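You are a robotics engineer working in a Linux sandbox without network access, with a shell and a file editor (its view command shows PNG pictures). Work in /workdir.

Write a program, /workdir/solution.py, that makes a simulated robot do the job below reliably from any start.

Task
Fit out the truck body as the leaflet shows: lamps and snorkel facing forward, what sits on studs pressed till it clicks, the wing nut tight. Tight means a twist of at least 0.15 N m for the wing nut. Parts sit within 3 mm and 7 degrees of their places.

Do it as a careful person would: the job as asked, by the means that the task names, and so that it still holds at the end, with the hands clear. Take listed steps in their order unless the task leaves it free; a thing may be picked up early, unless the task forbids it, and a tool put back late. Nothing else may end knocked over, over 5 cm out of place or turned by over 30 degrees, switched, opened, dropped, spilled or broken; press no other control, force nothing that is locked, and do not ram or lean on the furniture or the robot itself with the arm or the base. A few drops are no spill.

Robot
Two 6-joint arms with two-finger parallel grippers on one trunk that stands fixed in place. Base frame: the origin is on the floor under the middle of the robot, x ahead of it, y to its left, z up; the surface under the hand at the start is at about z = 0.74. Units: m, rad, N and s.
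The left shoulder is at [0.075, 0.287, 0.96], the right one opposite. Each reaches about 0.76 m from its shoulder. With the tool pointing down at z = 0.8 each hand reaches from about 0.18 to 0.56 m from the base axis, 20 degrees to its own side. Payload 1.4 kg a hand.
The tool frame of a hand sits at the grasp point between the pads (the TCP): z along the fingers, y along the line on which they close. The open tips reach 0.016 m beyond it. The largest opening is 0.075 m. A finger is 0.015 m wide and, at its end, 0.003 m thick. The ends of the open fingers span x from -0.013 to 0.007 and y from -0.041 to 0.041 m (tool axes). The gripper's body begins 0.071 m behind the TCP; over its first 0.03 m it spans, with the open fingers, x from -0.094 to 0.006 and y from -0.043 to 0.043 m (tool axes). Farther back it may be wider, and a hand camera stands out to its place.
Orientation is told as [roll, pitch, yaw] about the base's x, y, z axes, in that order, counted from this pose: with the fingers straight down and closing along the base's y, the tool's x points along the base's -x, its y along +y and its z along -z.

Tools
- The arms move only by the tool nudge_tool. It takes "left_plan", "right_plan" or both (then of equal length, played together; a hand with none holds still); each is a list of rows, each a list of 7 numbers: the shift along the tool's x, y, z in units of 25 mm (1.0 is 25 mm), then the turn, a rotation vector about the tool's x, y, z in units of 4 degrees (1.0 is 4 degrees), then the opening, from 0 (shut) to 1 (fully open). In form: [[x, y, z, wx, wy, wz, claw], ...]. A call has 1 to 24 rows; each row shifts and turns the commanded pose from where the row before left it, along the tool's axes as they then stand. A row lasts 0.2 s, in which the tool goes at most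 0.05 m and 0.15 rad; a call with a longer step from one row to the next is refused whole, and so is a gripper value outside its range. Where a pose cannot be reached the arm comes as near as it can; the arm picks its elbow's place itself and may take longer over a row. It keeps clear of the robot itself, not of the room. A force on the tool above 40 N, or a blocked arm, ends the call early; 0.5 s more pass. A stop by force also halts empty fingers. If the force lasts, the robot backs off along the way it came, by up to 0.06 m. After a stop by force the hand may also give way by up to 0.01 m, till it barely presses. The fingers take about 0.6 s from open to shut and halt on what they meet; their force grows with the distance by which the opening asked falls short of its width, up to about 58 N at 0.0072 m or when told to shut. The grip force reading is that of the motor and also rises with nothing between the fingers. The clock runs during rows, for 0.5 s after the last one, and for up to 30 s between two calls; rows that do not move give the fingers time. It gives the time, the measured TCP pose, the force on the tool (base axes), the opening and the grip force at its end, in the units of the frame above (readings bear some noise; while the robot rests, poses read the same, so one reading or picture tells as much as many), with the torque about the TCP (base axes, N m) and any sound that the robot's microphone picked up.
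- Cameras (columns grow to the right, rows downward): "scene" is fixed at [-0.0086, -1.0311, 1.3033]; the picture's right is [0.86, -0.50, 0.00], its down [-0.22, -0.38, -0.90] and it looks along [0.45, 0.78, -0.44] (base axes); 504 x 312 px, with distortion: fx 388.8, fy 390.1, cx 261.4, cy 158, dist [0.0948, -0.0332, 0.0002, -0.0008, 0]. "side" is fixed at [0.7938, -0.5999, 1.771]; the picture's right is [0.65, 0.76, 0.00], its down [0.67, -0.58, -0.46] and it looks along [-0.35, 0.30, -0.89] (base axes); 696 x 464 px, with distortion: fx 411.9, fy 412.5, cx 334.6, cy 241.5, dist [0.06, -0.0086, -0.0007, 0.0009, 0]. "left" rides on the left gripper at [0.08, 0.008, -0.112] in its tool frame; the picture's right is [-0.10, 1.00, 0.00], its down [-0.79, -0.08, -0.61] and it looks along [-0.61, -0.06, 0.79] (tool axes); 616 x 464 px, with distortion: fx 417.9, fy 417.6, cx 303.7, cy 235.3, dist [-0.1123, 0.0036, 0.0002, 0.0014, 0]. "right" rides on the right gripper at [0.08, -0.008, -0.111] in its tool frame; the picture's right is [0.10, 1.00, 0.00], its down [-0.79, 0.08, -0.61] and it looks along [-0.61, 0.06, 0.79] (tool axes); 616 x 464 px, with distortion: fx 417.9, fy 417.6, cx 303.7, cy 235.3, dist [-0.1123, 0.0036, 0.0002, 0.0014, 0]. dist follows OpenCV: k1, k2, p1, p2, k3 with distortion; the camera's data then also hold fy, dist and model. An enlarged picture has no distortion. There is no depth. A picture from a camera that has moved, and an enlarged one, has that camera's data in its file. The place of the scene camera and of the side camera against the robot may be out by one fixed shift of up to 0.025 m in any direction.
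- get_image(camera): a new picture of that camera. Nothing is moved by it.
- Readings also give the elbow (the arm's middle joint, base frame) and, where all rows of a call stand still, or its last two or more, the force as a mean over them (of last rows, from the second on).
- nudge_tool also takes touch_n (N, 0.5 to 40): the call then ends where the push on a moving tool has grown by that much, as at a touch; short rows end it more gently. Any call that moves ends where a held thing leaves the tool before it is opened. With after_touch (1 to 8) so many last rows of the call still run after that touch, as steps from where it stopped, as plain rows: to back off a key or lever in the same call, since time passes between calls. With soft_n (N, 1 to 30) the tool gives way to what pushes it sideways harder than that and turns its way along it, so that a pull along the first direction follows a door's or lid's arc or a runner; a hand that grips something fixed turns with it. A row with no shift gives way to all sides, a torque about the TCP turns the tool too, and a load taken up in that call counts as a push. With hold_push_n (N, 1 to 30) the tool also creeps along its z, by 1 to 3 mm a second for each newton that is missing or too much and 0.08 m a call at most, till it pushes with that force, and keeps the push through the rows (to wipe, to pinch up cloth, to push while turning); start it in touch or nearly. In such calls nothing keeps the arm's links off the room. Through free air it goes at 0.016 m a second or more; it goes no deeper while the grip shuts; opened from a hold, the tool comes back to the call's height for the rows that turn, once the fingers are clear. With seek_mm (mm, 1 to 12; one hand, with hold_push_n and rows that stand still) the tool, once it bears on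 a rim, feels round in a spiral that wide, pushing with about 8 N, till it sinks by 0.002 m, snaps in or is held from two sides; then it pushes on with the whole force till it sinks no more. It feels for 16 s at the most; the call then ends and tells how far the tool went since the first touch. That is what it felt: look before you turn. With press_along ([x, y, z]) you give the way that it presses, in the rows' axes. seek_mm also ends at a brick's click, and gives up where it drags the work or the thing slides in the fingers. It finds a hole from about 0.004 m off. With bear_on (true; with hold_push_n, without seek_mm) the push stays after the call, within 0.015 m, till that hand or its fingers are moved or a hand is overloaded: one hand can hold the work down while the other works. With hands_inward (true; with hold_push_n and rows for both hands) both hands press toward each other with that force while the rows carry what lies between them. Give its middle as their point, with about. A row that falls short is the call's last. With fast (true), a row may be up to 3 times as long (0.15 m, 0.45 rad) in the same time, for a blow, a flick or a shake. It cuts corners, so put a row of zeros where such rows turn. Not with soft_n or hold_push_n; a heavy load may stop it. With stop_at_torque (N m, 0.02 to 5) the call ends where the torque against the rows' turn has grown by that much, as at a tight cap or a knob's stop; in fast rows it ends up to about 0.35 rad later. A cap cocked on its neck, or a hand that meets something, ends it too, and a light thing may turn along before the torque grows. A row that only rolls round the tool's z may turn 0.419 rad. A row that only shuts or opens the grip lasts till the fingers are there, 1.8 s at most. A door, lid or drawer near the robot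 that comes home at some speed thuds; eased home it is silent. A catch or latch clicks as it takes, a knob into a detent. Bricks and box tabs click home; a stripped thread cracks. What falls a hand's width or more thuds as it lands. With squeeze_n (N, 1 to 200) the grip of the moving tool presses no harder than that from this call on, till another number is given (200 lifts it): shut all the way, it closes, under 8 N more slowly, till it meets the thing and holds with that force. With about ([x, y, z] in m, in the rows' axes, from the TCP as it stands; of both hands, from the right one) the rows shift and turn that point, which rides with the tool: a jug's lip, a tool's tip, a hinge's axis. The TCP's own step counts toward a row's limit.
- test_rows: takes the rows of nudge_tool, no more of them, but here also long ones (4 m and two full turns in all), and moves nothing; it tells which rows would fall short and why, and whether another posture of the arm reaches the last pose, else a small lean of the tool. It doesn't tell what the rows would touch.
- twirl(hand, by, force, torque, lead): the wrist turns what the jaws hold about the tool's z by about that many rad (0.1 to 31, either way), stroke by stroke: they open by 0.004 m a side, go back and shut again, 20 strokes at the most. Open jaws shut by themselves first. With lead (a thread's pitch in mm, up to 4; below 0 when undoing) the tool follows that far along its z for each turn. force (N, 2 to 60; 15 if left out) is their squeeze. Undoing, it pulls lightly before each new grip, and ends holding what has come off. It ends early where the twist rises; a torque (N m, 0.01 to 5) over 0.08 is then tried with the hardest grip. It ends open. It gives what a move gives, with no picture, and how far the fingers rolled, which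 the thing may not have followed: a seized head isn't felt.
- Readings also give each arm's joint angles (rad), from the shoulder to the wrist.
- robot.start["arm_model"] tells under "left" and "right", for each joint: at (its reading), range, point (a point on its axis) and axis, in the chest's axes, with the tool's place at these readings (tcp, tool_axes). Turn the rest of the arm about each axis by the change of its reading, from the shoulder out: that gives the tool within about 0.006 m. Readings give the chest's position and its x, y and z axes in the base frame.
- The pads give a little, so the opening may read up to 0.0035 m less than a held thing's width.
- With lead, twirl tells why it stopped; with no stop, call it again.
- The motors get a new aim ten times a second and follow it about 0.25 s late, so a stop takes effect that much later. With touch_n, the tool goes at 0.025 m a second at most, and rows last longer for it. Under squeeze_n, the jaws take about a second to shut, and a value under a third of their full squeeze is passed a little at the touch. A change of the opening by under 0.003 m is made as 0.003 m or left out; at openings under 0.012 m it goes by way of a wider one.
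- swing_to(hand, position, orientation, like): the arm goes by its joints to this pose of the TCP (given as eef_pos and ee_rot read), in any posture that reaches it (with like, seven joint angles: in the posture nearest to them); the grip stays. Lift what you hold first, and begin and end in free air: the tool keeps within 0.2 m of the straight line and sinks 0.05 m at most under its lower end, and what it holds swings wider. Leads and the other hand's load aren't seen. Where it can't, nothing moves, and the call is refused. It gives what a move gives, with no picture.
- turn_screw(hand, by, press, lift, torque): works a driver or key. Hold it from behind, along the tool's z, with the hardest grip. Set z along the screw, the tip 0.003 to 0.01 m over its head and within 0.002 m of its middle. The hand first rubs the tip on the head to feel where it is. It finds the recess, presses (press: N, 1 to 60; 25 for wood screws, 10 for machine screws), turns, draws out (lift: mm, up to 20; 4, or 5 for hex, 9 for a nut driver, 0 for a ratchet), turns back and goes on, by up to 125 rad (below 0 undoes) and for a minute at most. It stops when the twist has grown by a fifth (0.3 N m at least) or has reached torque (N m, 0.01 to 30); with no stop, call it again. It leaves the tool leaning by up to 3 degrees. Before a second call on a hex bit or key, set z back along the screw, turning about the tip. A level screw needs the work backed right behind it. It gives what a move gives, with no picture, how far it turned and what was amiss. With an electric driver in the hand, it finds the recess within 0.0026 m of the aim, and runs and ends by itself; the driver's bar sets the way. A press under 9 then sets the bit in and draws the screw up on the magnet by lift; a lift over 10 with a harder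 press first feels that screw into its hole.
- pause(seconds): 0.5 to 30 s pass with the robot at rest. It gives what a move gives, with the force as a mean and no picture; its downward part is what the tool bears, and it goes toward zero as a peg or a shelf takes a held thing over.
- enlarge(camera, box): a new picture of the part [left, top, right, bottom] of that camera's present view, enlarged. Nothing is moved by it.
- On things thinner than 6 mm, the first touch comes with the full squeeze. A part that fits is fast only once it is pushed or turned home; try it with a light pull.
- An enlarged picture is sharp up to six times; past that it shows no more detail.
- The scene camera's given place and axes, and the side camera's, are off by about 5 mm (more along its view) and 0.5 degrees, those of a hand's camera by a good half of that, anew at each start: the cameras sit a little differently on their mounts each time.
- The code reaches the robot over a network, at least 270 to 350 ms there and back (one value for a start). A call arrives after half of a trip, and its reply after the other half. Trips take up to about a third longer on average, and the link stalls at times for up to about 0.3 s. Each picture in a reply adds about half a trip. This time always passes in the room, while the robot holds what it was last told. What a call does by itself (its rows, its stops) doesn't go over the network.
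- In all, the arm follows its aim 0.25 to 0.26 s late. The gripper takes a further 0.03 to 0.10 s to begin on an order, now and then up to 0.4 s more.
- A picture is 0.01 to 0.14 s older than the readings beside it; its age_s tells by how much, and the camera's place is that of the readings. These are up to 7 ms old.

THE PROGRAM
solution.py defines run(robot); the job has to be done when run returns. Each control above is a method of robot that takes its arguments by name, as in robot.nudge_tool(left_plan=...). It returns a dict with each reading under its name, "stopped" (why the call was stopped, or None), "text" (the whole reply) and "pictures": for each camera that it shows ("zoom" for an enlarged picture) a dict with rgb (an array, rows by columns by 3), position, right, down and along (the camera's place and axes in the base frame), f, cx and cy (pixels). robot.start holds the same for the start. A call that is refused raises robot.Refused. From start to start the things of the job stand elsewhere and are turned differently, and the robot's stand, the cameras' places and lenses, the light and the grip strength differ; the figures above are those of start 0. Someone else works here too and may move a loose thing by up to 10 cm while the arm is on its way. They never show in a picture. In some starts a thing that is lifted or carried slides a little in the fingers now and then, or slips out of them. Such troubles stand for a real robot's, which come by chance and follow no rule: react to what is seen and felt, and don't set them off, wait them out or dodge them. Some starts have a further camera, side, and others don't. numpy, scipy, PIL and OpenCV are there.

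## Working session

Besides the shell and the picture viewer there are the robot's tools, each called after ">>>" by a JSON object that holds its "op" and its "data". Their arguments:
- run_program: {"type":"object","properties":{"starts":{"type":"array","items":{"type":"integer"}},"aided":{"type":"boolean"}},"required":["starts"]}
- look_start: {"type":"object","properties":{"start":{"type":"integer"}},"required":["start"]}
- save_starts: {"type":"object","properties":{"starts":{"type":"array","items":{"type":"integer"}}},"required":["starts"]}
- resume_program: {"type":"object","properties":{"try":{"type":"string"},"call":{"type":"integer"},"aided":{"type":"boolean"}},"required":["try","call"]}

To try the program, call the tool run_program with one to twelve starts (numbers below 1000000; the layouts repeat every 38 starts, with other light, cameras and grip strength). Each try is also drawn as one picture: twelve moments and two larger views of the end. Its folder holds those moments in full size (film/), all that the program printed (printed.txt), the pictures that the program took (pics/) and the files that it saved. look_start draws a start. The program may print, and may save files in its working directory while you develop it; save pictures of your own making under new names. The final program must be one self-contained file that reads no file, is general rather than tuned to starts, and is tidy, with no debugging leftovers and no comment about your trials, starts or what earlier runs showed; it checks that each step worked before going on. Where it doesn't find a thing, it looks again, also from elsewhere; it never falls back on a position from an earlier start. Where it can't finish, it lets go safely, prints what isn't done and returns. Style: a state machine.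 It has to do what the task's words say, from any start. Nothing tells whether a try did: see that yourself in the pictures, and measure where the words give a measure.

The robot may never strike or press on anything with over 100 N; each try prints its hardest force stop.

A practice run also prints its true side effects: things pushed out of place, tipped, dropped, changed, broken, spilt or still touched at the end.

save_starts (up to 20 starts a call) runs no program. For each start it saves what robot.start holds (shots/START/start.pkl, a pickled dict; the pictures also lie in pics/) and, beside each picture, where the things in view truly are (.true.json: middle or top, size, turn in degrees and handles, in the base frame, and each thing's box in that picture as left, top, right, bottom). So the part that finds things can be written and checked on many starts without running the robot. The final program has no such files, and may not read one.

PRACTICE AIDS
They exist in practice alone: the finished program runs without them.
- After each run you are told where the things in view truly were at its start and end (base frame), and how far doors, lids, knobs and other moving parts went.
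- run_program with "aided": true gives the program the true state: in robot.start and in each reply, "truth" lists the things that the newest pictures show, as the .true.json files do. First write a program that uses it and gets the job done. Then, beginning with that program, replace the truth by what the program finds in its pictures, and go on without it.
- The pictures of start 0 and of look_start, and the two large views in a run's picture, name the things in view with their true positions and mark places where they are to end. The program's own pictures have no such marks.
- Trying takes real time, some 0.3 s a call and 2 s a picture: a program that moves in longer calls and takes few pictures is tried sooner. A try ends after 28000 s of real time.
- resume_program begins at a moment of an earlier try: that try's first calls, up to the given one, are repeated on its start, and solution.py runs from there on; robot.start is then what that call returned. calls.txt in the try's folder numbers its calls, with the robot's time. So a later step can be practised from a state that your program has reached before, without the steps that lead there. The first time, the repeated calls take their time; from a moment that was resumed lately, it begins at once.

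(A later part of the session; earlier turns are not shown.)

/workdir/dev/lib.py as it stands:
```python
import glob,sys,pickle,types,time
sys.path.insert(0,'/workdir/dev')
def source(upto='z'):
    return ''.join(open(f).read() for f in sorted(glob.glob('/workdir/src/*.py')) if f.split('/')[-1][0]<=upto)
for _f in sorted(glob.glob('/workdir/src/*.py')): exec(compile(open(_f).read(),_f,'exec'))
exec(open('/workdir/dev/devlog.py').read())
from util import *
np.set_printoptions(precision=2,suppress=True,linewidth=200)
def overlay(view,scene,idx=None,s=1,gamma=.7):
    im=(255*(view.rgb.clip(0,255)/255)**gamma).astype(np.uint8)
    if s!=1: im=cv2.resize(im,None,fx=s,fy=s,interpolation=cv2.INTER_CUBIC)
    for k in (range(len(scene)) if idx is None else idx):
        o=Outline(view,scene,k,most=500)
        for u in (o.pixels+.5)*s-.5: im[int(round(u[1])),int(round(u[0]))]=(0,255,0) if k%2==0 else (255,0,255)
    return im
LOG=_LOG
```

```bash
cd /workdir; cat src/h_survey.py; cat dev/devlog.py; cat dev/ed.py dev/g.sh
```

```text
# ---------------------------------------------------------------- finding things

# paints by which things are noticed: the kinds that show each, how high it lies (mm), and its least and most area (mm2)
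SIGNS = {
    'orange': (('board',), 19, 900, 4500), 'green': (('case',), 20, 600, 4500), 'blue': (('water can',), 25, 200, 2600),
    'teal': (('cooler',), 15, 100, 2600), 'yellow': (('lamp',), 14, 70, 420), 'brass': (('nut',), 7, 50, 520),
    'red': (('fuel can', 'winch', 'extinguisher'), 20, 50, 2600), 'white': (('tyre', 'cooler'), 33, 700, 2600),
    'black': (('rack', 'tyre', 'snorkel'), 12, 400, 30000), 'steel': (('bull bar',), 20, 1000, 16000),
    'wood': (('pallet',), 8, 2500, 7000),
}
WORKSPACE = np.array([(0.14, -0.85), (0.86, 0.75)])
NEEDED = collections.Counter([name for name, _, _ in JOB] + ['truck', 'pallet'])
CELLS = np.mgrid[0.18:0.8:0.05, -0.75:0.6:0.05, TABLE_Z + 0.01:1:1].reshape(3, -1).T
PALLET_Z = TABLE_Z + 12 * MM


def coverage(view, scene, index):
    """How much the pixels that a shape of a scene would cover speak for it: their mean, and their area."""
    shape, place = scene[index]
    corners = view.pixels(carry(place, shape.corners))
    low, high = corners.min(0).clip(0, view.size - 1), corners.max(0).clip(0, view.size - 1)
    pixels = low + (high - low) * (np.indices((36, 36)).reshape(2, -1).T + 0.5) / 36
    _, which, _, paint, _ = cast(scene, view.rays(pixels))
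    own = which == index
    if not own.any():
        return 0.0, 0.0
    tones = tone(view.colours(pixels[own]))
    odds = (likeness(tones, paint[own]) + 0.03) / np.maximum(likeness(tones, 0), 0.1)
    return np.log(odds).mean(), own.mean() * (high - low).prod() * (carry(place, shape.middle)[2] / view.focus[0]) ** 2


def glints(view):
    """Where sharp streaks without colour lie, as polished tubes make them, filled in."""
    streaks = cv2.GaussianBlur(sum(view.sharpness), (0, 0), 2) > 1.0
    return cv2.dilate(streaks.astype(np.uint8), np.ones((7, 7), np.uint8)) > 0


class Surveyor:
    """Takes pictures and brings the world up to date with them."""

    def __init__(self, driver):
        self.driver, self.world, self.random = driver, driver.world, np.random.default_rng(0)

    def read(self, view, things):
        """Looks for known things in a view, the biggest first, and tells which are there."""
        eye = inv(view.camera.pose @ view.offset)
        sizes = {}
        for thing in things:
            middle = carry(eye, thing.middle)
            size = thing.solid.radius / max(middle[2], 0.02)
            if middle[2] > -thing.solid.radius and view.holds(view.pixels(middle), -1.5 * size * view.focus[0]):
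                sizes[thing] = size
        return {thing: self.world.see(view, thing) for thing in sorted(sizes, key=sizes.get, reverse=True)}

    def look(self, camera, things, around=None, radius=0.0):
        view = self.driver.picture(camera, around, radius)
        if view is None:
            return {}
        if camera.parent is not None and (around is None or radius > 0.06):
            self.world.see_grid(view)
        seen = self.read(view, things)
        snap(self.world, view, things)  # dev
        return seen

    def taken(self, view):
        """The pixels of a view that known things, the hands and the robot's stand account for."""
        eye = view.camera.pose @ view.offset
        scene = self.world.scene(eye)
        if view.taken[0] != len(scene):
            coarse = np.stack(np.meshgrid(np.arange(1.5, view.size[0], 4), np.arange(1.5, view.size[1], 4)), -1)
            hits = (cast(scene, view.rays(coarse.reshape(-1, 2)))[1] >= 0).reshape(coarse.shape[:2]).astype(np.uint8)
            if view.camera.parent is not None:
                hits[view.rays(coarse)[..., 1] > 0.27] = 1
            view.taken = len(scene), cv2.dilate(cv2.resize(hits, tuple(view.size), interpolation=cv2.INTER_NEAREST), np.ones((9, 9), np.uint8))
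        return view.taken[1]

    def spots(self, view, paint, height, least, most):
        """Places where a paint shows and nothing known accounts for it."""
        eye = view.camera.pose @ view.offset
        mask = glints(view) if paint == 'steel' else view.like(PAINT_INDEX[paint]) > np.maximum(0.25, view.like(0))
        mask = mask.astype(np.uint8)
        if paint != 'steel':
            mask = cv2.morphologyEx(mask, cv2.MORPH_OPEN, np.ones((3, 3), np.uint8))
        mask &= 1 - self.taken(view)
        _, _, sizes, centres = cv2.connectedComponentsWithStats(cv2.morphologyEx(mask, cv2.MORPH_CLOSE, np.ones((5, 5), np.uint8)))
        level = inv(eye) @ shift(Z * (TABLE_Z + height * MM))
        points = on_plane(level, view.rays(centres[1:])) + Z * (TABLE_Z + height * MM)
        areas = sizes[1:, 4] * (norm(points - eye[:3, 3], axis=1) / view.focus[0] / MM) ** 2
        good = (areas > least) & (areas < most) & (points[:, :2] > WORKSPACE[0]).all(1) & (points[:, :2] < WORKSPACE[1]).all(1)
        return points[good][np.argsort(-areas[good])]

    def identify(self, view, names, spot, height=TABLE_Z):
        """The likeliest of some kinds near a spot: its name, its pose, and how good the likeness is; or None."""
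        eye = view.camera.pose @ view.offset
        keep_case('identify', self.world, view, names=names, spot=spot, height=height)  # dev
        scene, trials, best = self.world.scene(eye) + [None], [], None
        blur = self.world.spread_between(None, view.camera)
        for name in names:
            kind = KINDS[name]
            step = (15 if kind.solid.radius > 0.04 else 22.5) * DEG
            fallen = any(thing.name == name for thing in self.world.lost) and name != 'truck'
            for rest, yaw in [(rest, yaw) for rest in (kind.lies if fallen else kind.rests)
                              for yaw in np.arange(0, 2 * np.pi / (kind.folds if abs(rest[2, 2]) > 0.9 else 1) - 1e-6, step)]:
                middle = carry(resting(kind.solid, rest, spot, height), kind.solid.middle)
                along_ray = spot + (spot - eye[:3, 3]) * (middle[2] - spot[2]) / (spot[2] - eye[2, 3])
                place = resting(kind.solid, rot_z(yaw) @ rest, along_ray, height)
                scene[-1] = (kind.solid, inv(eye) @ place)
                spread = lying_spread(kind.solid, place, 3 + (0.3 if name == 'bull bar' else 0.17) * kind.solid.radius / MM, 8, kind.wobble)
                guess, score = search(view, scene, len(scene) - 1, spread, effort=0.4)
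                trials.append((score, name, guess))
        trials.sort(key=lambda trial: -trial[0])
        for name in names:
            kind = KINDS[name]
            for _, _, guess in [trial for trial in trials if trial[1] == name][:6]:
                scene[-1] = (kind.solid, guess)
                change = adjoint(inv(view.offset @ guess))
                spread = lying_spread(kind.solid, eye @ guess, 4, 6, kind.wobble) + change @ blur @ change.T
                guess = search(view, scene, len(scene) - 1, spread)[0]
                match = Match(view, scene, len(scene) - 1, spread, guess)
                scene[-1] = (kind.solid, match.place)
                likely, area = coverage(view, scene, len(scene) - 1)
                worth = likely * area + 0.01 * (match.quality - 0.35) * match.length
                if match.length > 1.5 * kind.solid.radius and (best is None or worth > best[0]):
                    best = worth, name, eye @ match.place, match.quality, likely
        if best is None:
            return None
        _, name, place, quality, likely = best
        solid = KINDS[name].solid
        points = carry(inv(eye) @ place, solid.balls[:, :3])
        shown = (view.holds(view.pixels(points)) & (cast(scene[:-1], unit(points))[0] > norm(points, axis=1))).mean()
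        room = clearance(placed(place, solid.balls), self.world.obstacles(), 0)
        log('  identify', view.camera.name, names, spot, name, 'q', quality, 'l', likely, 'shown', shown, 'room', room / MM, carry(place, solid.middle))  # dev
        _LOG['identify'] = name, place, quality, likely, shown, room  # dev
        if quality > (0.45 if name == 'truck' else 0.58) and likely > 0 and shown > (0.3 if name == 'truck' else 0.7) and room > -0.003:
            return name, place

    def enter(self, view, name, place, height=TABLE_Z):
        """Adds a thing that a view shows to the world."""
        kind = KINDS[name]
        place = settled(kind, place, height)
        thing = self.world.admit(name, place, lying_spread(kind.solid, place, 2, 2, kind.wobble) if name != 'truck' else lying_spread(kind.solid, place, 30, 3, 0.03))
        self.world.see(view, thing, 0.3)
        return thing

    def find_truck(self, view):
        for spot in self.spots(view, 'tan', 85, 12000, 200000)[:2]:
            found = self.identify(view, ('truck',), spot)
            if found:
                return self.enter(view, *found)

    def find_leaflet(self, view):
        """The leaflet stands behind the truck; it is known by its dense print on white."""
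        light = view.tones[..., 0]
        busy = cv2.blur(np.abs(light - cv2.blur(light, (3, 3))), (7, 7)) > 0.012
        paper = cv2.dilate(((light > PAINT_TONES[0, 0] + 0.1) & (np.abs(view.tones[..., 1:]).max(-1) < 0.05)).astype(np.uint8), np.ones((7, 7)))
        printed = (busy * paper).astype(np.float32)
        across, up = np.mgrid[-1.2:1.21:0.1, -0.14:1.15:0.08].reshape(2, -1)
        points, inside = MM * np.c_[149 * up, 212 * across, 260 * up], (np.abs(across) < 1.01) & (up > 0) & (up < 1)
        eye, random = view.camera.pose @ view.offset, np.random.default_rng(0)
        open_to_view = 1 - self.taken(view).astype(np.float32)
        trials, scale = np.c_[self.world.named('truck')[0].middle[None, :2] + (0.22, 0), 0], np.array([0.08, 0.12, 0.12])
        for _ in range(7):
            trials = (trials[:, None] + scale * random.normal(size=(len(trials), 1500 // len(trials), 3))).reshape(-1, 3)
            places = poses(turns(2, trials[:, 2]), np.c_[trials[:, :2], np.full(len(trials), TABLE_Z)])
            pixels = view.pixels(placed(inv(eye) @ places, np.c_[points, 0 * up])[..., :3]).astype(np.float32)
            votes = cv2.remap((printed - 0.45) * open_to_view, pixels, None, cv2.INTER_NEAREST)
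            scores = votes @ np.where(inside, 1, -0.6) / inside.sum() - 0.1 * trials[:, 2] ** 2
            trials, scale = trials[np.argsort(-scores)[:15]], 0.6 * scale
        log('  leaflet', trials[0], scores.max())  # dev
        if scores.max() > 0.15:
            place = places[scores.argmax()]
            return Thing(self.world, 'leaflet', place, lying_spread(KINDS['leaflet'].solid, place, 8, 2, 0.03))

    def missing(self):
        return [name for name, count in NEEDED.items() if len(self.world.named(name)) < count]

    def discover(self, view):
        """Looks closely at each spot in a view that may be a missing thing."""
        if 'truck' in self.missing() and not self.find_truck(view):
            return
        for paint, (names, *limits) in SIGNS.items():
            tried = []
            while set(names) & set(self.missing()) and len(tried) < 5:
                spots = [spot for spot in self.spots(view, paint, *limits) if all(norm(spot - old) > 0.012 for old in tried)]
                if not spots:
                    break
                tried.append(spots[0])
                wanted = [name for name in names if name in self.missing()]
                close = self.driver.picture(view.camera, spots[0], 0.015 + 1.3 * max(KINDS[name].solid.radius for name in wanted))
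                height = PALLET_Z if paint == 'orange' else TABLE_Z
                found = self.identify(close, names, spots[0], height)
                if found and found[0] in wanted:
                    self.enter(close, *found, height)
                snap(self.world, close)  # dev
        boards = self.world.named('board')
        if 'pallet' in self.missing() and len(boards) == 2:
            place = pose(boards[0].pose[:3, :3], np.r_[(boards[0].middle + boards[1].middle)[:2] / 2, TABLE_Z])
            self.world.see(view, Thing(self.world, 'pallet', place, lying_spread(KINDS['pallet'].solid, place, 4, 2, 0.03)))

    def sights(self, arm, postures, points):
        """For each posture, how well the hand's camera would show each of some points, 0 to 1."""
        camera = self.world.cameras[arm.hand]
        eyes = arm.tool(postures) @ camera.local
        local = (points - eyes[:, None, :3, 3]) @ eyes[:, :3, :3]
        pixels, distance = camera.pixels(local), norm(local, axis=-1)
        shown = (local[..., 2] > 0.05) & ((pixels > 45) & (pixels < camera.size - 45)).all(-1)
        hand = [(PALM, inv(camera.local))] + [(shape, inv(camera.local) @ shift(side * Y * (arm.width / 2 - 0.004))) for shape, side in zip(FINGERS, SIDES)]
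        shown[shown] = (cast(hand, unit(local[shown]))[1] < 0) & (cast(hand, unit(local[shown]) + 0.07 * Y)[1] < 0)
        rows, columns = np.nonzero(shown)
        rising = unit(eyes[rows, :3, 3] - points[columns])
        ray = points[columns, None] + rising[:, None] * np.arange(0.012, 0.25, 0.025)[:, None]
        big = [(thing.solid, thing.pose) for thing in self.world.things if thing.name in ('truck', 'leaflet')] + self.world.obstacles()[-1:]
        shown[rows, columns] = (clearance(np.concatenate([ray, 0 * ray[..., :1]], -1), big, 0, 0.005) > 0.004) & (rising[:, 2] > 0.5)
        return shown * np.clip(0.45 / distance, 0, 1)

    def vantage(self, arm, points, weights):
        """A posture high over the table from which the hand's camera shows the most of some points, and how well it does."""
        swivel, out, height, lean, roll = self.random.uniform((-1.3, 0.12, 0.96, -0.6, -2), (1.3, 0.55, 1.12, 0.5, 2), (400, 5)).T
        spots = SHOULDERS[arm.hand] * (1, 1, 0) + np.c_[out * np.cos(swivel), out * np.sin(swivel), height]
        postures, margins = arm.posture(poses(turns(2, swivel) @ turns(1, lean) @ DOWN @ turns(2, roll), spots))
        postures = postures[(margins > 0.08) & (np.abs(spots[:, 1]) < 0.7) & (spots[:, 1] * SHOULDERS[arm.hand][1] > -0.02)]
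        postures = postures[self.driver.room(arm, postures, hand_balls(OPEN), self.world.obstacles(arm), False) > 0.039]
        sights = self.sights(arm, postures, points)
        best = (sights @ weights / (3 + norm(postures - arm.q, axis=1))).argmax()
        return postures[best], sights[best]

    def scan(self, points, weights, most):
        """Takes the hands' cameras round to show some points till nothing is missing."""
        for _ in range(most):
            if not self.missing() or weights.max() < 0.1:
                return
            options = [(arm, *self.vantage(arm, points, weights)) for arm in self.world.arms.values() if arm.held is None]
            arm, posture, sight = max(options, key=lambda option: option[2] @ weights)
            log('scan', arm.hand, posture, sight @ weights, weights.sum(), self.missing())  # dev
            weights = weights * (1 - 0.85 * sight)
            try:
                self.driver.travel(arm, posture)
            except Trouble as trouble:
                log('  trouble', trouble)  # dev
                continue
            self.take_in(self.driver.picture(self.world.cameras[arm.hand]))
            if 'truck' in self.missing() or not self.world.named('leaflet'):
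                self.overview()

    def take_in(self, view):
        if view.camera.parent is not None:
            self.world.see_grid(view)
        self.read(view, self.world.things)
        self.discover(view)
        snap(self.world, view)  # dev

    def overview(self):
        """Looks for the truck and the leaflet with the fixed cameras."""
        for camera in self.world.cameras.values():
            if camera.parent is None:
                view = self.driver.picture(camera)
                if self.world.named('truck'):
                    self.world.see(view, self.world.named('truck')[0])
                if (self.world.named('truck') or self.find_truck(view)) and not self.world.named('leaflet'):
                    self.find_leaflet(view)
                snap(self.world, view)  # dev

    def search(self):
        """Looks for what is missing, first of all round the places where things were lost."""
        if 'truck' in self.missing():
            self.overview()
        places = np.reshape([thing.middle for thing in self.world.lost], (-1, 3))
        self.scan(CELLS, 0.15 + 3 * np.exp(-0.5 * (cdist(CELLS[:, :2], places[:, :2]) / 0.08) ** 2).sum(1), 12)

    def survey(self):
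        self.overview()
        for hand in HANDS:
            view = self.driver.picture(self.world.cameras[hand])
            self.world.see_fingers(view)
            self.take_in(view)
        self.scan(CELLS, np.exp(-0.5 * (((CELLS[:, :2] - (0.3, -0.1)) / (0.27, 0.5)) ** 2).sum(1)), 24)


# ---- development aids
import pickle, time
UNITS = np.r_[[1e3] * 3, [1 / DEG] * 3]
_LOG = {'file': None, 'trace': [], 't': 0.0, 'calls': 0}


def log(*items):
    def fmt(v):
        if isinstance(v, (float, np.floating)): return f'{v:.2f}'
        if isinstance(v, np.ndarray): return '[' + ' '.join(f'{x:.2f}' if abs(x) < 100 and x != round(x) else f'{x:.0f}' for x in v.ravel()) + ']'
        return str(v)
    if _LOG['file'] is None: _LOG['file'] = open('log.txt', 'w', buffering=1)
    print(f"{_LOG['t']:6.1f}", *map(fmt, items), file=_LOG['file'])


def trace(driver, control, arguments):
    r = driver.reply; _LOG['t'] = r['time_s']
    _LOG['trace'].append({'control': control, 't': r['time_s'], 'hand': arguments.get('hand') or ('left' if 'left_plan' in arguments else 'right'),
                          **{h: (a.q.copy(), a.aim.copy(), a.learnt.copy(), a.force.copy(), a.width) for h, a in driver.world.arms.items()}})
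    known = ('time_s', 'left', 'right', 'chest', 'stops so far')
    extra = [l for l in r['text'].split('\n') if not l.startswith(known)]
    if extra or r['stopped']: log('  !!', control, r['stopped'], extra)


def snap(world, view, things=None, name=None):
    if not _LOG.get('snap', True): return
    scene = world.scene(view.camera.pose @ view.offset)
    im = (255 * (view.rgb.clip(0, 255) / 255) ** .7).astype(np.uint8)
    for k, t in enumerate(world.things):
        if things is None or t in things:
            for u in Outline(view, scene, k, 300).pixels: im[int(round(u[1])), int(round(u[0]))] = (255, 0, 255) if t.parent in world.arms.values() else (0, 255, 0)
    if name is None:
        _LOG['calls'] += 1; name = f"v{_LOG['calls']:03d}_{int(_LOG['t'])}_{view.camera.name}.jpg"; log('   ->', name)
    if name: cv2.imwrite(name, im[..., ::-1], [1, 85])
    if name and globals().get('DUMP', True):
        arm = view.camera.parent
        pickle.dump(dict(pic={**view.picture, 'rgb': cv2.imencode('.jpg', np.ascontiguousarray(view.picture['rgb']), [1, 97])[1]}, C=view.camera.pose, rel=view.offset, gain=view.gain,
                         mount=view.camera.local, hand=arm and arm.hand, w=arm and arm.width, grid=world.grid and world.grid.pose, truth=_LOG.get('truth'), t=_LOG['t'], q=arm and arm.q,
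                         arms={h: (a.pose, a.width) for h, a in world.arms.items()},
                         things=[(t.slots.start, t.name, t.pose, 'held' if isinstance(t.parent, Arm) else t.parent and t.parent.slots.start) for t in world.things]), open(name[:-3] + 'pk', 'wb'))
    return im


import io, zlib, base64, os


class _P(pickle.Pickler):
    def persistent_id(self, o):
        if isinstance(o, type) and globals().get(o.__name__) is o: return ('class', o.__name__)
        if isinstance(o, Kind): return ('kind', next(n for n, k in KINDS.items() if k is o))
        if isinstance(o, Counted): return ('robot', 0)
        if isinstance(o, Pinch):
            for n, k in KINDS.items():
                for i, pinch in enumerate(k.pinches):
                    if pinch is o: return ('pinch', n, i)
        if isinstance(o, Solid): return ('solid', next(n for n, k in KINDS.items() if k.__dict__.get('solid') is o))


class _U(pickle.Unpickler):
    def persistent_load(self, p):
        if p[0] == 'robot': return _LOG.get('robot')
        if p[0] == 'pinch': return KINDS[p[1]].pinches[p[2]]
        return globals()[p[1]] if p[0] == 'class' else KINDS[p[1]] if p[0] == 'kind' else KINDS[p[1]].solid


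def _rebuild(cls):


def freeze(o):
    f = io.BytesIO(); _P(f, 4).dump(o); return zlib.compress(f.getvalue(), 1)


def thaw(b):
    return _U(io.BytesIO(zlib.decompress(b))).load()


def keep_case(tag, world, view=None, **info):
    if not _LOG.get('cases', True): return
    _LOG['case'] = _LOG.get('case', 0) + 1
    v = view and (view.camera.name, {**view.picture, 'rgb': cv2.imencode('.jpg', np.ascontiguousarray(view.picture['rgb']), [1, 97])[1]})
    open(f"c{_LOG['case']:03d}_{tag}.z", 'wb').write(freeze((world, v, info)))
    log('   case', _LOG['case'])


def load_case(path):
    world, v, info = thaw(open(path, 'rb').read())
    view = v and world.cameras[v[0]].view({**v[1], 'rgb': cv2.imdecode(v[1]['rgb'], 1)})
    return world, view, info


class Counted:
    """The robot, with its calls counted."""
    def __init__(self, robot): self.robot, self.start, self.Refused, self.count = robot, robot.start, robot.Refused, 0
    def __getattr__(self, name):
        def call(**arguments):
            self.count += 1; r = getattr(self.robot, name)(**arguments); _LOG['t'] = r.get('time_s', _LOG['t']); _LOG['truth'] = r.get('truth', _LOG.get('truth')); return r
        return call


TRUE = {'truck': 'truck body', 'rack': 'roof rack', 'lamp': 'spot lamp', 'board': 'recovery board', 'case': 'cargo case', 'cooler': 'cool box',
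        'extinguisher': 'model extinguisher', 'tyre': 'spare tyre', 'nut': 'wing nut'}


def truly(thing):
    """The true middle less the believed one (mm), and what else the truth tells."""
    t = _LOG.get('truth') or []
    t = [e for e in (t['things'] if isinstance(t, dict) else t) if e['name'] == TRUE.get(thing.name, thing.name) and 'centre' in e]
    if not t: return 'TRUE -'
    e = min(t, key=lambda e: norm(thing.middle - e['centre']))
    return f"TRUE {((e['centre'] - thing.middle) / MM).round(1).tolist()} c {e['centre']} yaw {e['yaw']} tilt {e['tilt']} z {e['foot_top_z']}"


def checkpoint(driver, tag, extra=None):
    n = getattr(driver.robot, 'count', 0)
    open(f'k{n:04d}_{tag.replace(" ", "")}.z', 'wb').write(freeze((driver.world, n, extra))); log('== checkpoint', n, tag)


def begin(robot):
    robot = Counted(robot); extra = None
    if 'RESUME' in globals():
        world, robot.count, extra = thaw(base64.b64decode(RESUME))
    else: world = World(robot.start)
    for a in world.arms.values(): a.__dict__.setdefault('learnt', np.zeros((2, 6)))
    driver = Driver(robot, world); surveyor = Surveyor(driver)
    return world, driver, surveyor, extra


def guarded(function, world):
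    import traceback
    t0 = time.process_time()
    try: function()
    except Exception: print(traceback.format_exc()[-700:]); log(traceback.format_exc())
    print('t', _LOG['t'], 'cpu', round(time.process_time() - t0), 'pics', _LOG['calls'])
    pickle.dump([(t.name, t.pose) for t in world.things], open('world.pkl', 'wb')); pickle.dump(_LOG['trace'], open('trace.pkl', 'wb'))


def keep(job, tag=''):
    n = getattr(job.driver.robot, 'count', 0)
    job.driver.reply = {k: v for k, v in job.driver.reply.items() if k not in ('pictures', 'truth')}
    open(f'j{n:04d}_{len(job.fitted)}{tag}.z', 'wb').write(freeze((job, n))); log('== keep', n, len(job.fitted), tag)
    if len(job.fitted) >= globals().get('UNTIL', 99) or sum(job.failures.values()) >= globals().get('FAILS', 99): raise SystemExit


def run(robot):
    import traceback
    robot = _LOG['robot'] = Counted(robot); t0 = time.process_time()
    if 'RESUME' in globals():
        got = thaw(base64.b64decode(RESUME))
        if len(got) == 3: job, robot.count = Job(robot, got[0]), got[1]
        else: job, robot.count = got
        fresh = Job(robot, job.world)
        for a, b in ((job, fresh), (job.driver, fresh.driver), (job.planner, fresh.planner), (job.surveyor, fresh.surveyor), (job.hands, fresh.hands), (job.world, World(robot.start))):
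            for k, v in b.__dict__.items(): a.__dict__.setdefault(k, v)
        for a in job.world.arms.values(): a.__dict__.setdefault('learnt', np.zeros((2, 6))); a.__dict__.setdefault('hold', 0)
        job.hands.surveyor, job.hands.driver, job.surveyor.driver = job.surveyor, job.driver, job.driver
        if not isinstance(job.planner.shunned, list): job.planner.shunned = []
        job.failures.clear()
        state = getattr(job, globals().get('STATE', 'choose'))
    else: job = Job(robot, World(robot.start)); state = job.survey
    try:
        if 'hook' in globals(): state = hook(job) or state
        job.run(state)
    except SystemExit: pass
    except Exception: print(traceback.format_exc()[-600:]); log(traceback.format_exc())
    print('t', _LOG['t'], 'cpu', round(time.process_time() - t0), 'pics', _LOG['calls'], 'fitted', len(job.fitted), 'failures', sum(job.failures.values()))
    pickle.dump([(t.name, t.pose) for t in job.world.things], open('world.pkl', 'wb')); pickle.dump(_LOG['trace'], open('trace.pkl', 'wb'))
def sub(f,a,b,n=1):
    import glob
    f=glob.glob('/workdir/src/'+f+'*')[0] if len(f)==1 else f
    s=open(f).read(); assert s.count(a)>=1,(f,a); open(f,'w').write(s.replace(a,b) if n==0 else s.replace(a,b,n))
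#!/bin/bash
# g.sh run [pattern]: the main events of a run
grep -nE "${2:-TROUBLE|PLAN|TAKE|FIT|ENTERED|LEFT|POKE|PUT|!!|keep|press|Error}" /workdir/runs/$1*/log.txt | sed 's/^.*log.txt://; s/; the commanded.*//' | cut -c1-${3:-175}
```

```bash
cd /workdir; cat src/a_geometry.py; cat dev/dry.py; ls dev
```

```text
"""Fits out a model truck body as its leaflet shows, with two arms that are guided by their hand cameras."""
import collections
import contextlib
import dataclasses
import functools
import itertools

import cv2
import numpy as np
from scipy import ndimage
from scipy.linalg import block_diag
from scipy.sparse.csgraph import dijkstra
from scipy.spatial import ConvexHull
from scipy.spatial.distance import cdist
from scipy.spatial.transform import Rotation

MM = 1e-3
DEG = np.pi / 180
TABLE_Z = 0.74
X, Y, Z = np.eye(3)
inv = np.linalg.inv
norm = np.linalg.norm


# ---------------------------------------------------------------- poses

def rot_x(a):
    c, s = np.cos(a), np.sin(a)
    return np.array([[1, 0, 0], [0, c, -s], [0, s, c]])


def rot_y(a):
    c, s = np.cos(a), np.sin(a)
    return np.array([[c, 0, s], [0, 1, 0], [-s, 0, c]])


def rot_z(a):
    c, s = np.cos(a), np.sin(a)
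    return np.array([[c, -s, 0], [s, c, 0], [0, 0, 1]])


def rot_of(vector):
    return cv2.Rodrigues(np.array(vector, float))[0]


def vector_of(rotation):
    return Rotation.from_matrix(rotation).as_rotvec()


def pose(rotation=np.eye(3), position=(0, 0, 0)):
    matrix = np.eye(4)
    matrix[:3, :3], matrix[:3, 3] = rotation, position
    return matrix


def shift(offset):
    return pose(position=offset)


def pose_of(step):
    """The pose of a six-vector: a shift and a rotation vector."""
    return pose(rot_of(step[3:]), step[:3])


def step_of(matrix):
    return np.r_[matrix[:3, 3], vector_of(matrix[:3, :3])]


def carry(matrix, points):
    return np.asarray(points) @ matrix[:3, :3].T + matrix[:3, 3]


def unit(vector):
    return vector / (norm(vector, axis=-1, keepdims=True) + 1e-12)


def skew(v):
    return np.array([[0, -v[2], v[1]], [v[2], 0, -v[0]], [-v[1], v[0], 0]])


def adjoint(matrix):
    """Takes a small step in the axes of a pose to the same step in the axes of its parent."""
    rotation = matrix[:3, :3]
    return np.block([[rotation, skew(matrix[:3, 3]) @ rotation], [np.zeros((3, 3)), rotation]])


def gap(a, b):
    """Distance and angle between two poses."""
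    step = step_of(inv(a) @ b)
    return norm(step[:3]), norm(step[3:])


def apart(a, b, distance, angle):
    return (np.array(gap(a, b)) > (distance, angle)).any()


# ---------------------------------------------------------------- convex solids (corner points in mm)

def box(xs, ys, zs):
    return np.array(list(itertools.product(xs, ys, zs)), float)


def rounded(corners, radius):
    """A body with eight corners whose edges are rounded off."""
    outward = np.sign(corners - corners.mean(0))
    arcs = unit(box((0, 1), (0, 1), (0, 1))[1:])
    return (corners[:, None] + radius * outward[:, None] * (arcs - 1)).reshape(-1, 3)


def prism(outline, axis, ends):
    return np.array([np.insert(np.array(point, float), axis, end) for point in outline for end in ends])


def lathe(profile, axis=2, at=(0, 0, 0), sides=24):
    """A body of revolution from (radius, height) pairs."""
    angles = (np.arange(sides) + 0.5) * 2 * np.pi / sides
    grow = 2 / (1 + np.cos(np.pi / sides))
    rings = [prism(grow * radius * np.c_[np.cos(angles), np.sin(angles)], axis, (height,)) for radius, height in profile]
    return np.vstack(rings) + at


def disc(radius, ends, axis=2, at=(0, 0, 0), sides=24):
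    return lathe([(radius, end) for end in ends], axis, at, sides)


def rod(start, end, radius):
    start, end = np.array(start, float), np.array(end, float)
    along = unit(end - start)
    across = unit(np.cross(along, (0.8, 0.59, 0.1)))
    return disc(radius, (0, norm(end - start)), sides=10) @ np.array([across, np.cross(along, across), along]) + start


def hoop(half, top, foot, bend, radius, axis, at):
    """The rods of an upright hoop that spans the given axis."""
    side = [(half, foot)] + [(half - bend + bend * np.cos(a), top - bend + bend * np.sin(a))
                             for a in np.linspace(0, np.pi / 2, 4)]
    path = [np.eye(3)[axis] * u + Z * v + at for u, v in side + [(-u, v) for u, v in side[::-1]]]
    return [rod(a, b, radius) for a, b in zip(path, path[1:])]


class Hull:
    """A convex solid: its planes and its edges."""

    def __init__(self, corners):
        self.corners = corners * MM
        hull = ConvexHull(self.corners)
        self.planes = np.unique(hull.equations.round(7), axis=0)
        self.middle = (self.corners.min(0) + self.corners.max(0)) / 2
        self.radius = norm(self.corners - self.middle, axis=1).max()
        normals = hull.equations[:, :3]
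        edges = [(*np.delete(hull.simplices[face], k), face, other)
                 for face, others in enumerate(hull.neighbors) for k, other in enumerate(others)
                 if other > face and normals[face] @ normals[other] < 0.9999]
        edges = np.array(edges)
        self.ends, self.sides = edges[:, :2], normals[edges[:, 2:]]


class Shape:
    """A thing's look: convex pieces, each (corners, paint, edges). Edges is 'all', 'outline' or 'none'."""

    def __init__(self, pieces):
        self.hulls = [Hull(piece[0]) for piece in pieces]
        self.paints = [piece[1] for piece in pieces]
        self.middles = np.array([hull.middle for hull in self.hulls])
        self.radii = np.array([hull.radius for hull in self.hulls])
        self.corners = np.vstack([hull.corners for hull in self.hulls])
        self.middle = (self.corners.min(0) + self.corners.max(0)) / 2
        self.radius = norm(self.corners - self.middle, axis=1).max()
        first = np.cumsum([0] + [len(hull.corners) for hull in self.hulls])
        shown = [k for k, piece in enumerate(pieces) if piece[2] != 'none'] or [0]
        self.ends = np.vstack([self.hulls[k].ends + first[k] for k in shown])
        self.sides = np.vstack([self.hulls[k].sides for k in shown])
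        self.piece = np.concatenate([np.full(len(self.hulls[k].ends), k) for k in shown])
        creased = np.array([piece[2] == 'all' for piece in pieces])[self.piece]
        self.crease = creased & ((self.sides[:, 0] * self.sides[:, 1]).sum(1) < 0.75)

    def cast(self, eye, rays):
        """For unit rays from one point: distance, piece and face normal of the first hit."""
        depth, piece, normal = np.full(len(rays), np.inf), np.full(len(rays), -1), np.zeros((len(rays), 3))
        offsets = self.middles - eye
        along = offsets @ rays.T
        near = ((offsets ** 2).sum(1)[:, None] - along ** 2 < self.radii[:, None] ** 2) & (along > -self.radii[:, None])
        for k in np.flatnonzero(near.any(1)):
            which, planes = np.flatnonzero(near[k]), self.hulls[k].planes
            slope = rays[which] @ planes[:, :3].T + 1e-12
            reach = -(planes[:, :3] @ eye + planes[:, 3]) / slope
            entries = np.where(slope < 0, reach, -np.inf)
            face = entries.argmax(1)
            entry = entries[np.arange(len(which)), face]
            hit = (entry > 0) & (entry < np.where(slope > 0, reach, np.inf).min(1)) & (entry < depth[which])
            depth[which[hit]], piece[which[hit]], normal[which[hit]] = entry[hit], k, planes[face[hit], :3]
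        return depth, piece, normal
exec(open('/workdir/dev/lib.py').read())
import os;os.chdir('/workdir/tmp');LOG['file']=open('/dev/null','w');LOG['cases']=False
LAY=pickle.load(open('/workdir/L.pkl','rb'))
START=pickle.load(open('/workdir/shots/0/start.pkl','rb'))
def layout(i,seed=None):
    W=World(START)
    for n,p in LAY[i]: Thing(W,n,p,spread_of(1,1))
    if seed is not None:
        rng=np.random.default_rng(seed*100+i)
        for a in W.arms.values(): a.errors[:-6]=(rng.normal(size=len(a.DOUBTS))*a.DOUBTS)[:-6]
    return W


# ---- a dry run: the real job with ideal motion and no pictures
EV=[]
def keep(job,tag=''): 
    if LOG['t']>9000: raise SystemExit
    job.last=freeze(job) if globals().get('FREEZE') else None
def truly(t): return ''
def _move(self,arm,postures,free=True):
    P=np.array(postures);W=self.world;job=self.job
    if len(P):
        if slack(P).min()<-0.035: log('LIMIT',arm.hand,slack(P).min());EV.append('limit')
        P=P.clip(LOWEST,HIGHEST)
        balls=self.bulk(arm);n=len(hand_balls(0))
        obs=[t for t in W.things if not t.rides_on(arm)]
        for t in obs:
            own=job.move is not None and t is job.move.thing and arm.opening==0
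            c=clearance(placed(arm.tool(P),balls[:n]),[(t.solid,t.pose)],0).min() if not own else 1
            c2=clearance(placed(arm.tool(P),balls[n:]),[(t.solid,t.pose)],0).min() if len(balls)>n and not getattr(self,'seating',0) else 1
            if c<-0.0008 or c2<-0.0025: log('HIT',arm.hand,t.name,c/MM,c2/MM);EV.append('hit:'+t.name)
        if shyness(forward(arm.hand,P)).min()<-0.004: log('SHY',shyness(forward(arm.hand,P)).min()/MM);EV.append('shy')
        if self.elbow_room(arm,P,balls).min()<-0.01: log('ARMS',self.elbow_room(arm,P,balls).min()/MM);EV.append('arms')
        arm.q=arm.aim=P[-1];arm.read=forward(arm.hand,arm.q);LOG['t']+=.2*len(P)+1.5
Driver.move=_move
Driver.anchor=lambda self,arm:None
def _play(self,arm,aims,**o): return True
Driver.play=_play
def _grip(self,arm,opening):
    arm.opening=min(opening,OPEN);arm.width=arm.opening if opening>0 else 0 if getattr(self,'poking',0) else self.job.move.grasp.width;LOG['t']+=1.5
Driver.grip=_grip
def jump(driver,arm,tool):
    q,m=arm.posture(tool);driver.move(arm,[q])
def _settle(self,arm,goal,rows,within,tries=8): jump(self,arm,goal);LOG['t']+=4
Driver.settle=_settle
def _look(self,camera,things,around=None,radius=0): LOG['t']+=1;return {t:True for t in things}
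Surveyor.look=_look
Surveyor.survey=lambda self:None
Surveyor.search=lambda self:None
World.fuse=lambda *a,**k:None
def _land(self,arm,point,drop,force=0): jump(self.driver,arm,shift(-drop*Z)@arm.pose)
Handler.land=_land
def _enter(self,arm,base,seat,attempt):
    self.hover(arm,base,seat,0);self.driver.seating=1;jump(self.driver,arm,base.pose@seat@inv(arm.held.local));self.driver.seating=0;return True
Handler.enter=_enter
Handler.press=lambda self,arm,point:True
def _poke(self,arm,thing,tool):
    self.driver.poking=1;self.driver.grip(arm,0);self.driver.poking=0
    self.go(arm,*[shift(h*Z)@thing.pose@tool for h in (.03,.02)]);self.driver.glide(arm,thing.pose@tool);self.driver.glide(arm,shift(.025*Z)@arm.pose,free=False);return True
Handler.poke=_poke
def _tow(self,arm,truck,goal):
    hold=inv(truck.pose)@arm.pose
    for p in slide(truck.pose,goal,.015):
        truck.local=p;jump(self.driver,arm,p@hold)
        for t in self.world.things:
            if t.parent is None and t is not truck and clearance(placed(t.pose,t.solid.balls),[(truck.solid,p)],0)<0: EV.append('bulldoze:'+t.name)
    EV.append('tow');self.back_off(arm)
Handler.tow=_tow
_log=log
def log(*a):
    if a[0] in('TROUBLE',): EV.append(f'[{a[1]}: {a[2]}]')
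    if a[0]=='PUT': EV.append('put:'+a[1])
    if a[0]=='PLAN' and len(a)>5: LOG['worst']=max(LOG.get('worst',(0,'')),(round(min(a[5]-a[7],99),1),a[1]))
    if a[0]=='BERTH' and norm(a[1]-a[2])>0: EV.append(f'{a[1]}->{a[2]}')
    if a[0]=='PLAN rescue': EV.append('rescue:'+a[1])
    _log(*a)
_route=Driver.route
def route2(self,arm,goal,margin=.022):
    r=_route(self,arm,goal,margin)
    if margin<.02 and r is not None: EV.append(f'lax{margin*1000:.0f}')
    if r is None and margin<.006:
        LOG['nr']=LOG.get('nr',0)+1
        open(f'/workdir/tmp/nr_{LOG["id"]}_{LOG["nr"]}.z','wb').write(freeze((self.world,arm.hand,goal)))
    return r
Driver.route=route2
def dry(i,seed):
    LOG['id']=f'{i}_{seed}';LOG['nr']=0
    EV.clear();LOG['t']=0;LOG['worst']=(0,'');LOG['file']=open(f'/workdir/tmp/dry{i}_{seed}.txt','w',buffering=1);t0=time.time()
    job=Job(types.SimpleNamespace(start={}),layout(i,seed));job.driver.job=job;job.driver.reply={'left_finger_force':0,'right_finger_force':0}
    try: job.run(job.survey)
    except SystemExit: pass
    ev=[f'{k}{"*"+str(n) if n>1 else ""}' for k,n in collections.Counter(e for e in EV if not e.startswith('put:')).items()]
    print(i,'OK ' if len(job.fitted)==17 and not sum(job.failures.values()) else 'BAD',len(job.fitted),f'{time.time()-t0:.0f}s t{LOG["t"]:.0f} puts',sum(e.startswith('put:') for e in EV),'P'*('put:pallet' in EV),LOG['worst'][1],LOG['worst'][0],' '.join(ev),flush=True)
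    return job
if __name__=='__main__':
    for a in sys.argv[2:]:
        for i in range(int(a.split('-')[0]),int(a.split('-')[-1])+1): dry(i,int(sys.argv[1]))
ba.py
chk.py
data.py
devlog.py
dry.py
e10.py
e11.py
e12.py
e13.py
e14.py
e20.py
e21.py
e5.py
e6.py
e7.py
e8.py
e9.py
ed.py
errfit.py
exp1.py
exp2.py
exp3.py
exp4.py
fixedcal.py
g.sh
h_close.py
h_drag.py
h_self.py
h_self2.py
init0.py
k0.py
lay.py
lib.py
mk_fingers.py
mk_layouts.py
reach.py
run_ba.py
sh.py
show.py
survey.py
survey2.py
survey3.py
survey4.py
t1.py
t10.py
t11.py
t12.py
t13.py
t14.py
t15.py
t16.py
t17.py
t18.py
t19.py
t2.py
t20.py
t21.py
t22.py
t23.py
t3.py
t4.py
t5.py
t6.py
t7.py
t8.py
t9.py
top.py
tri.py
util.py
```

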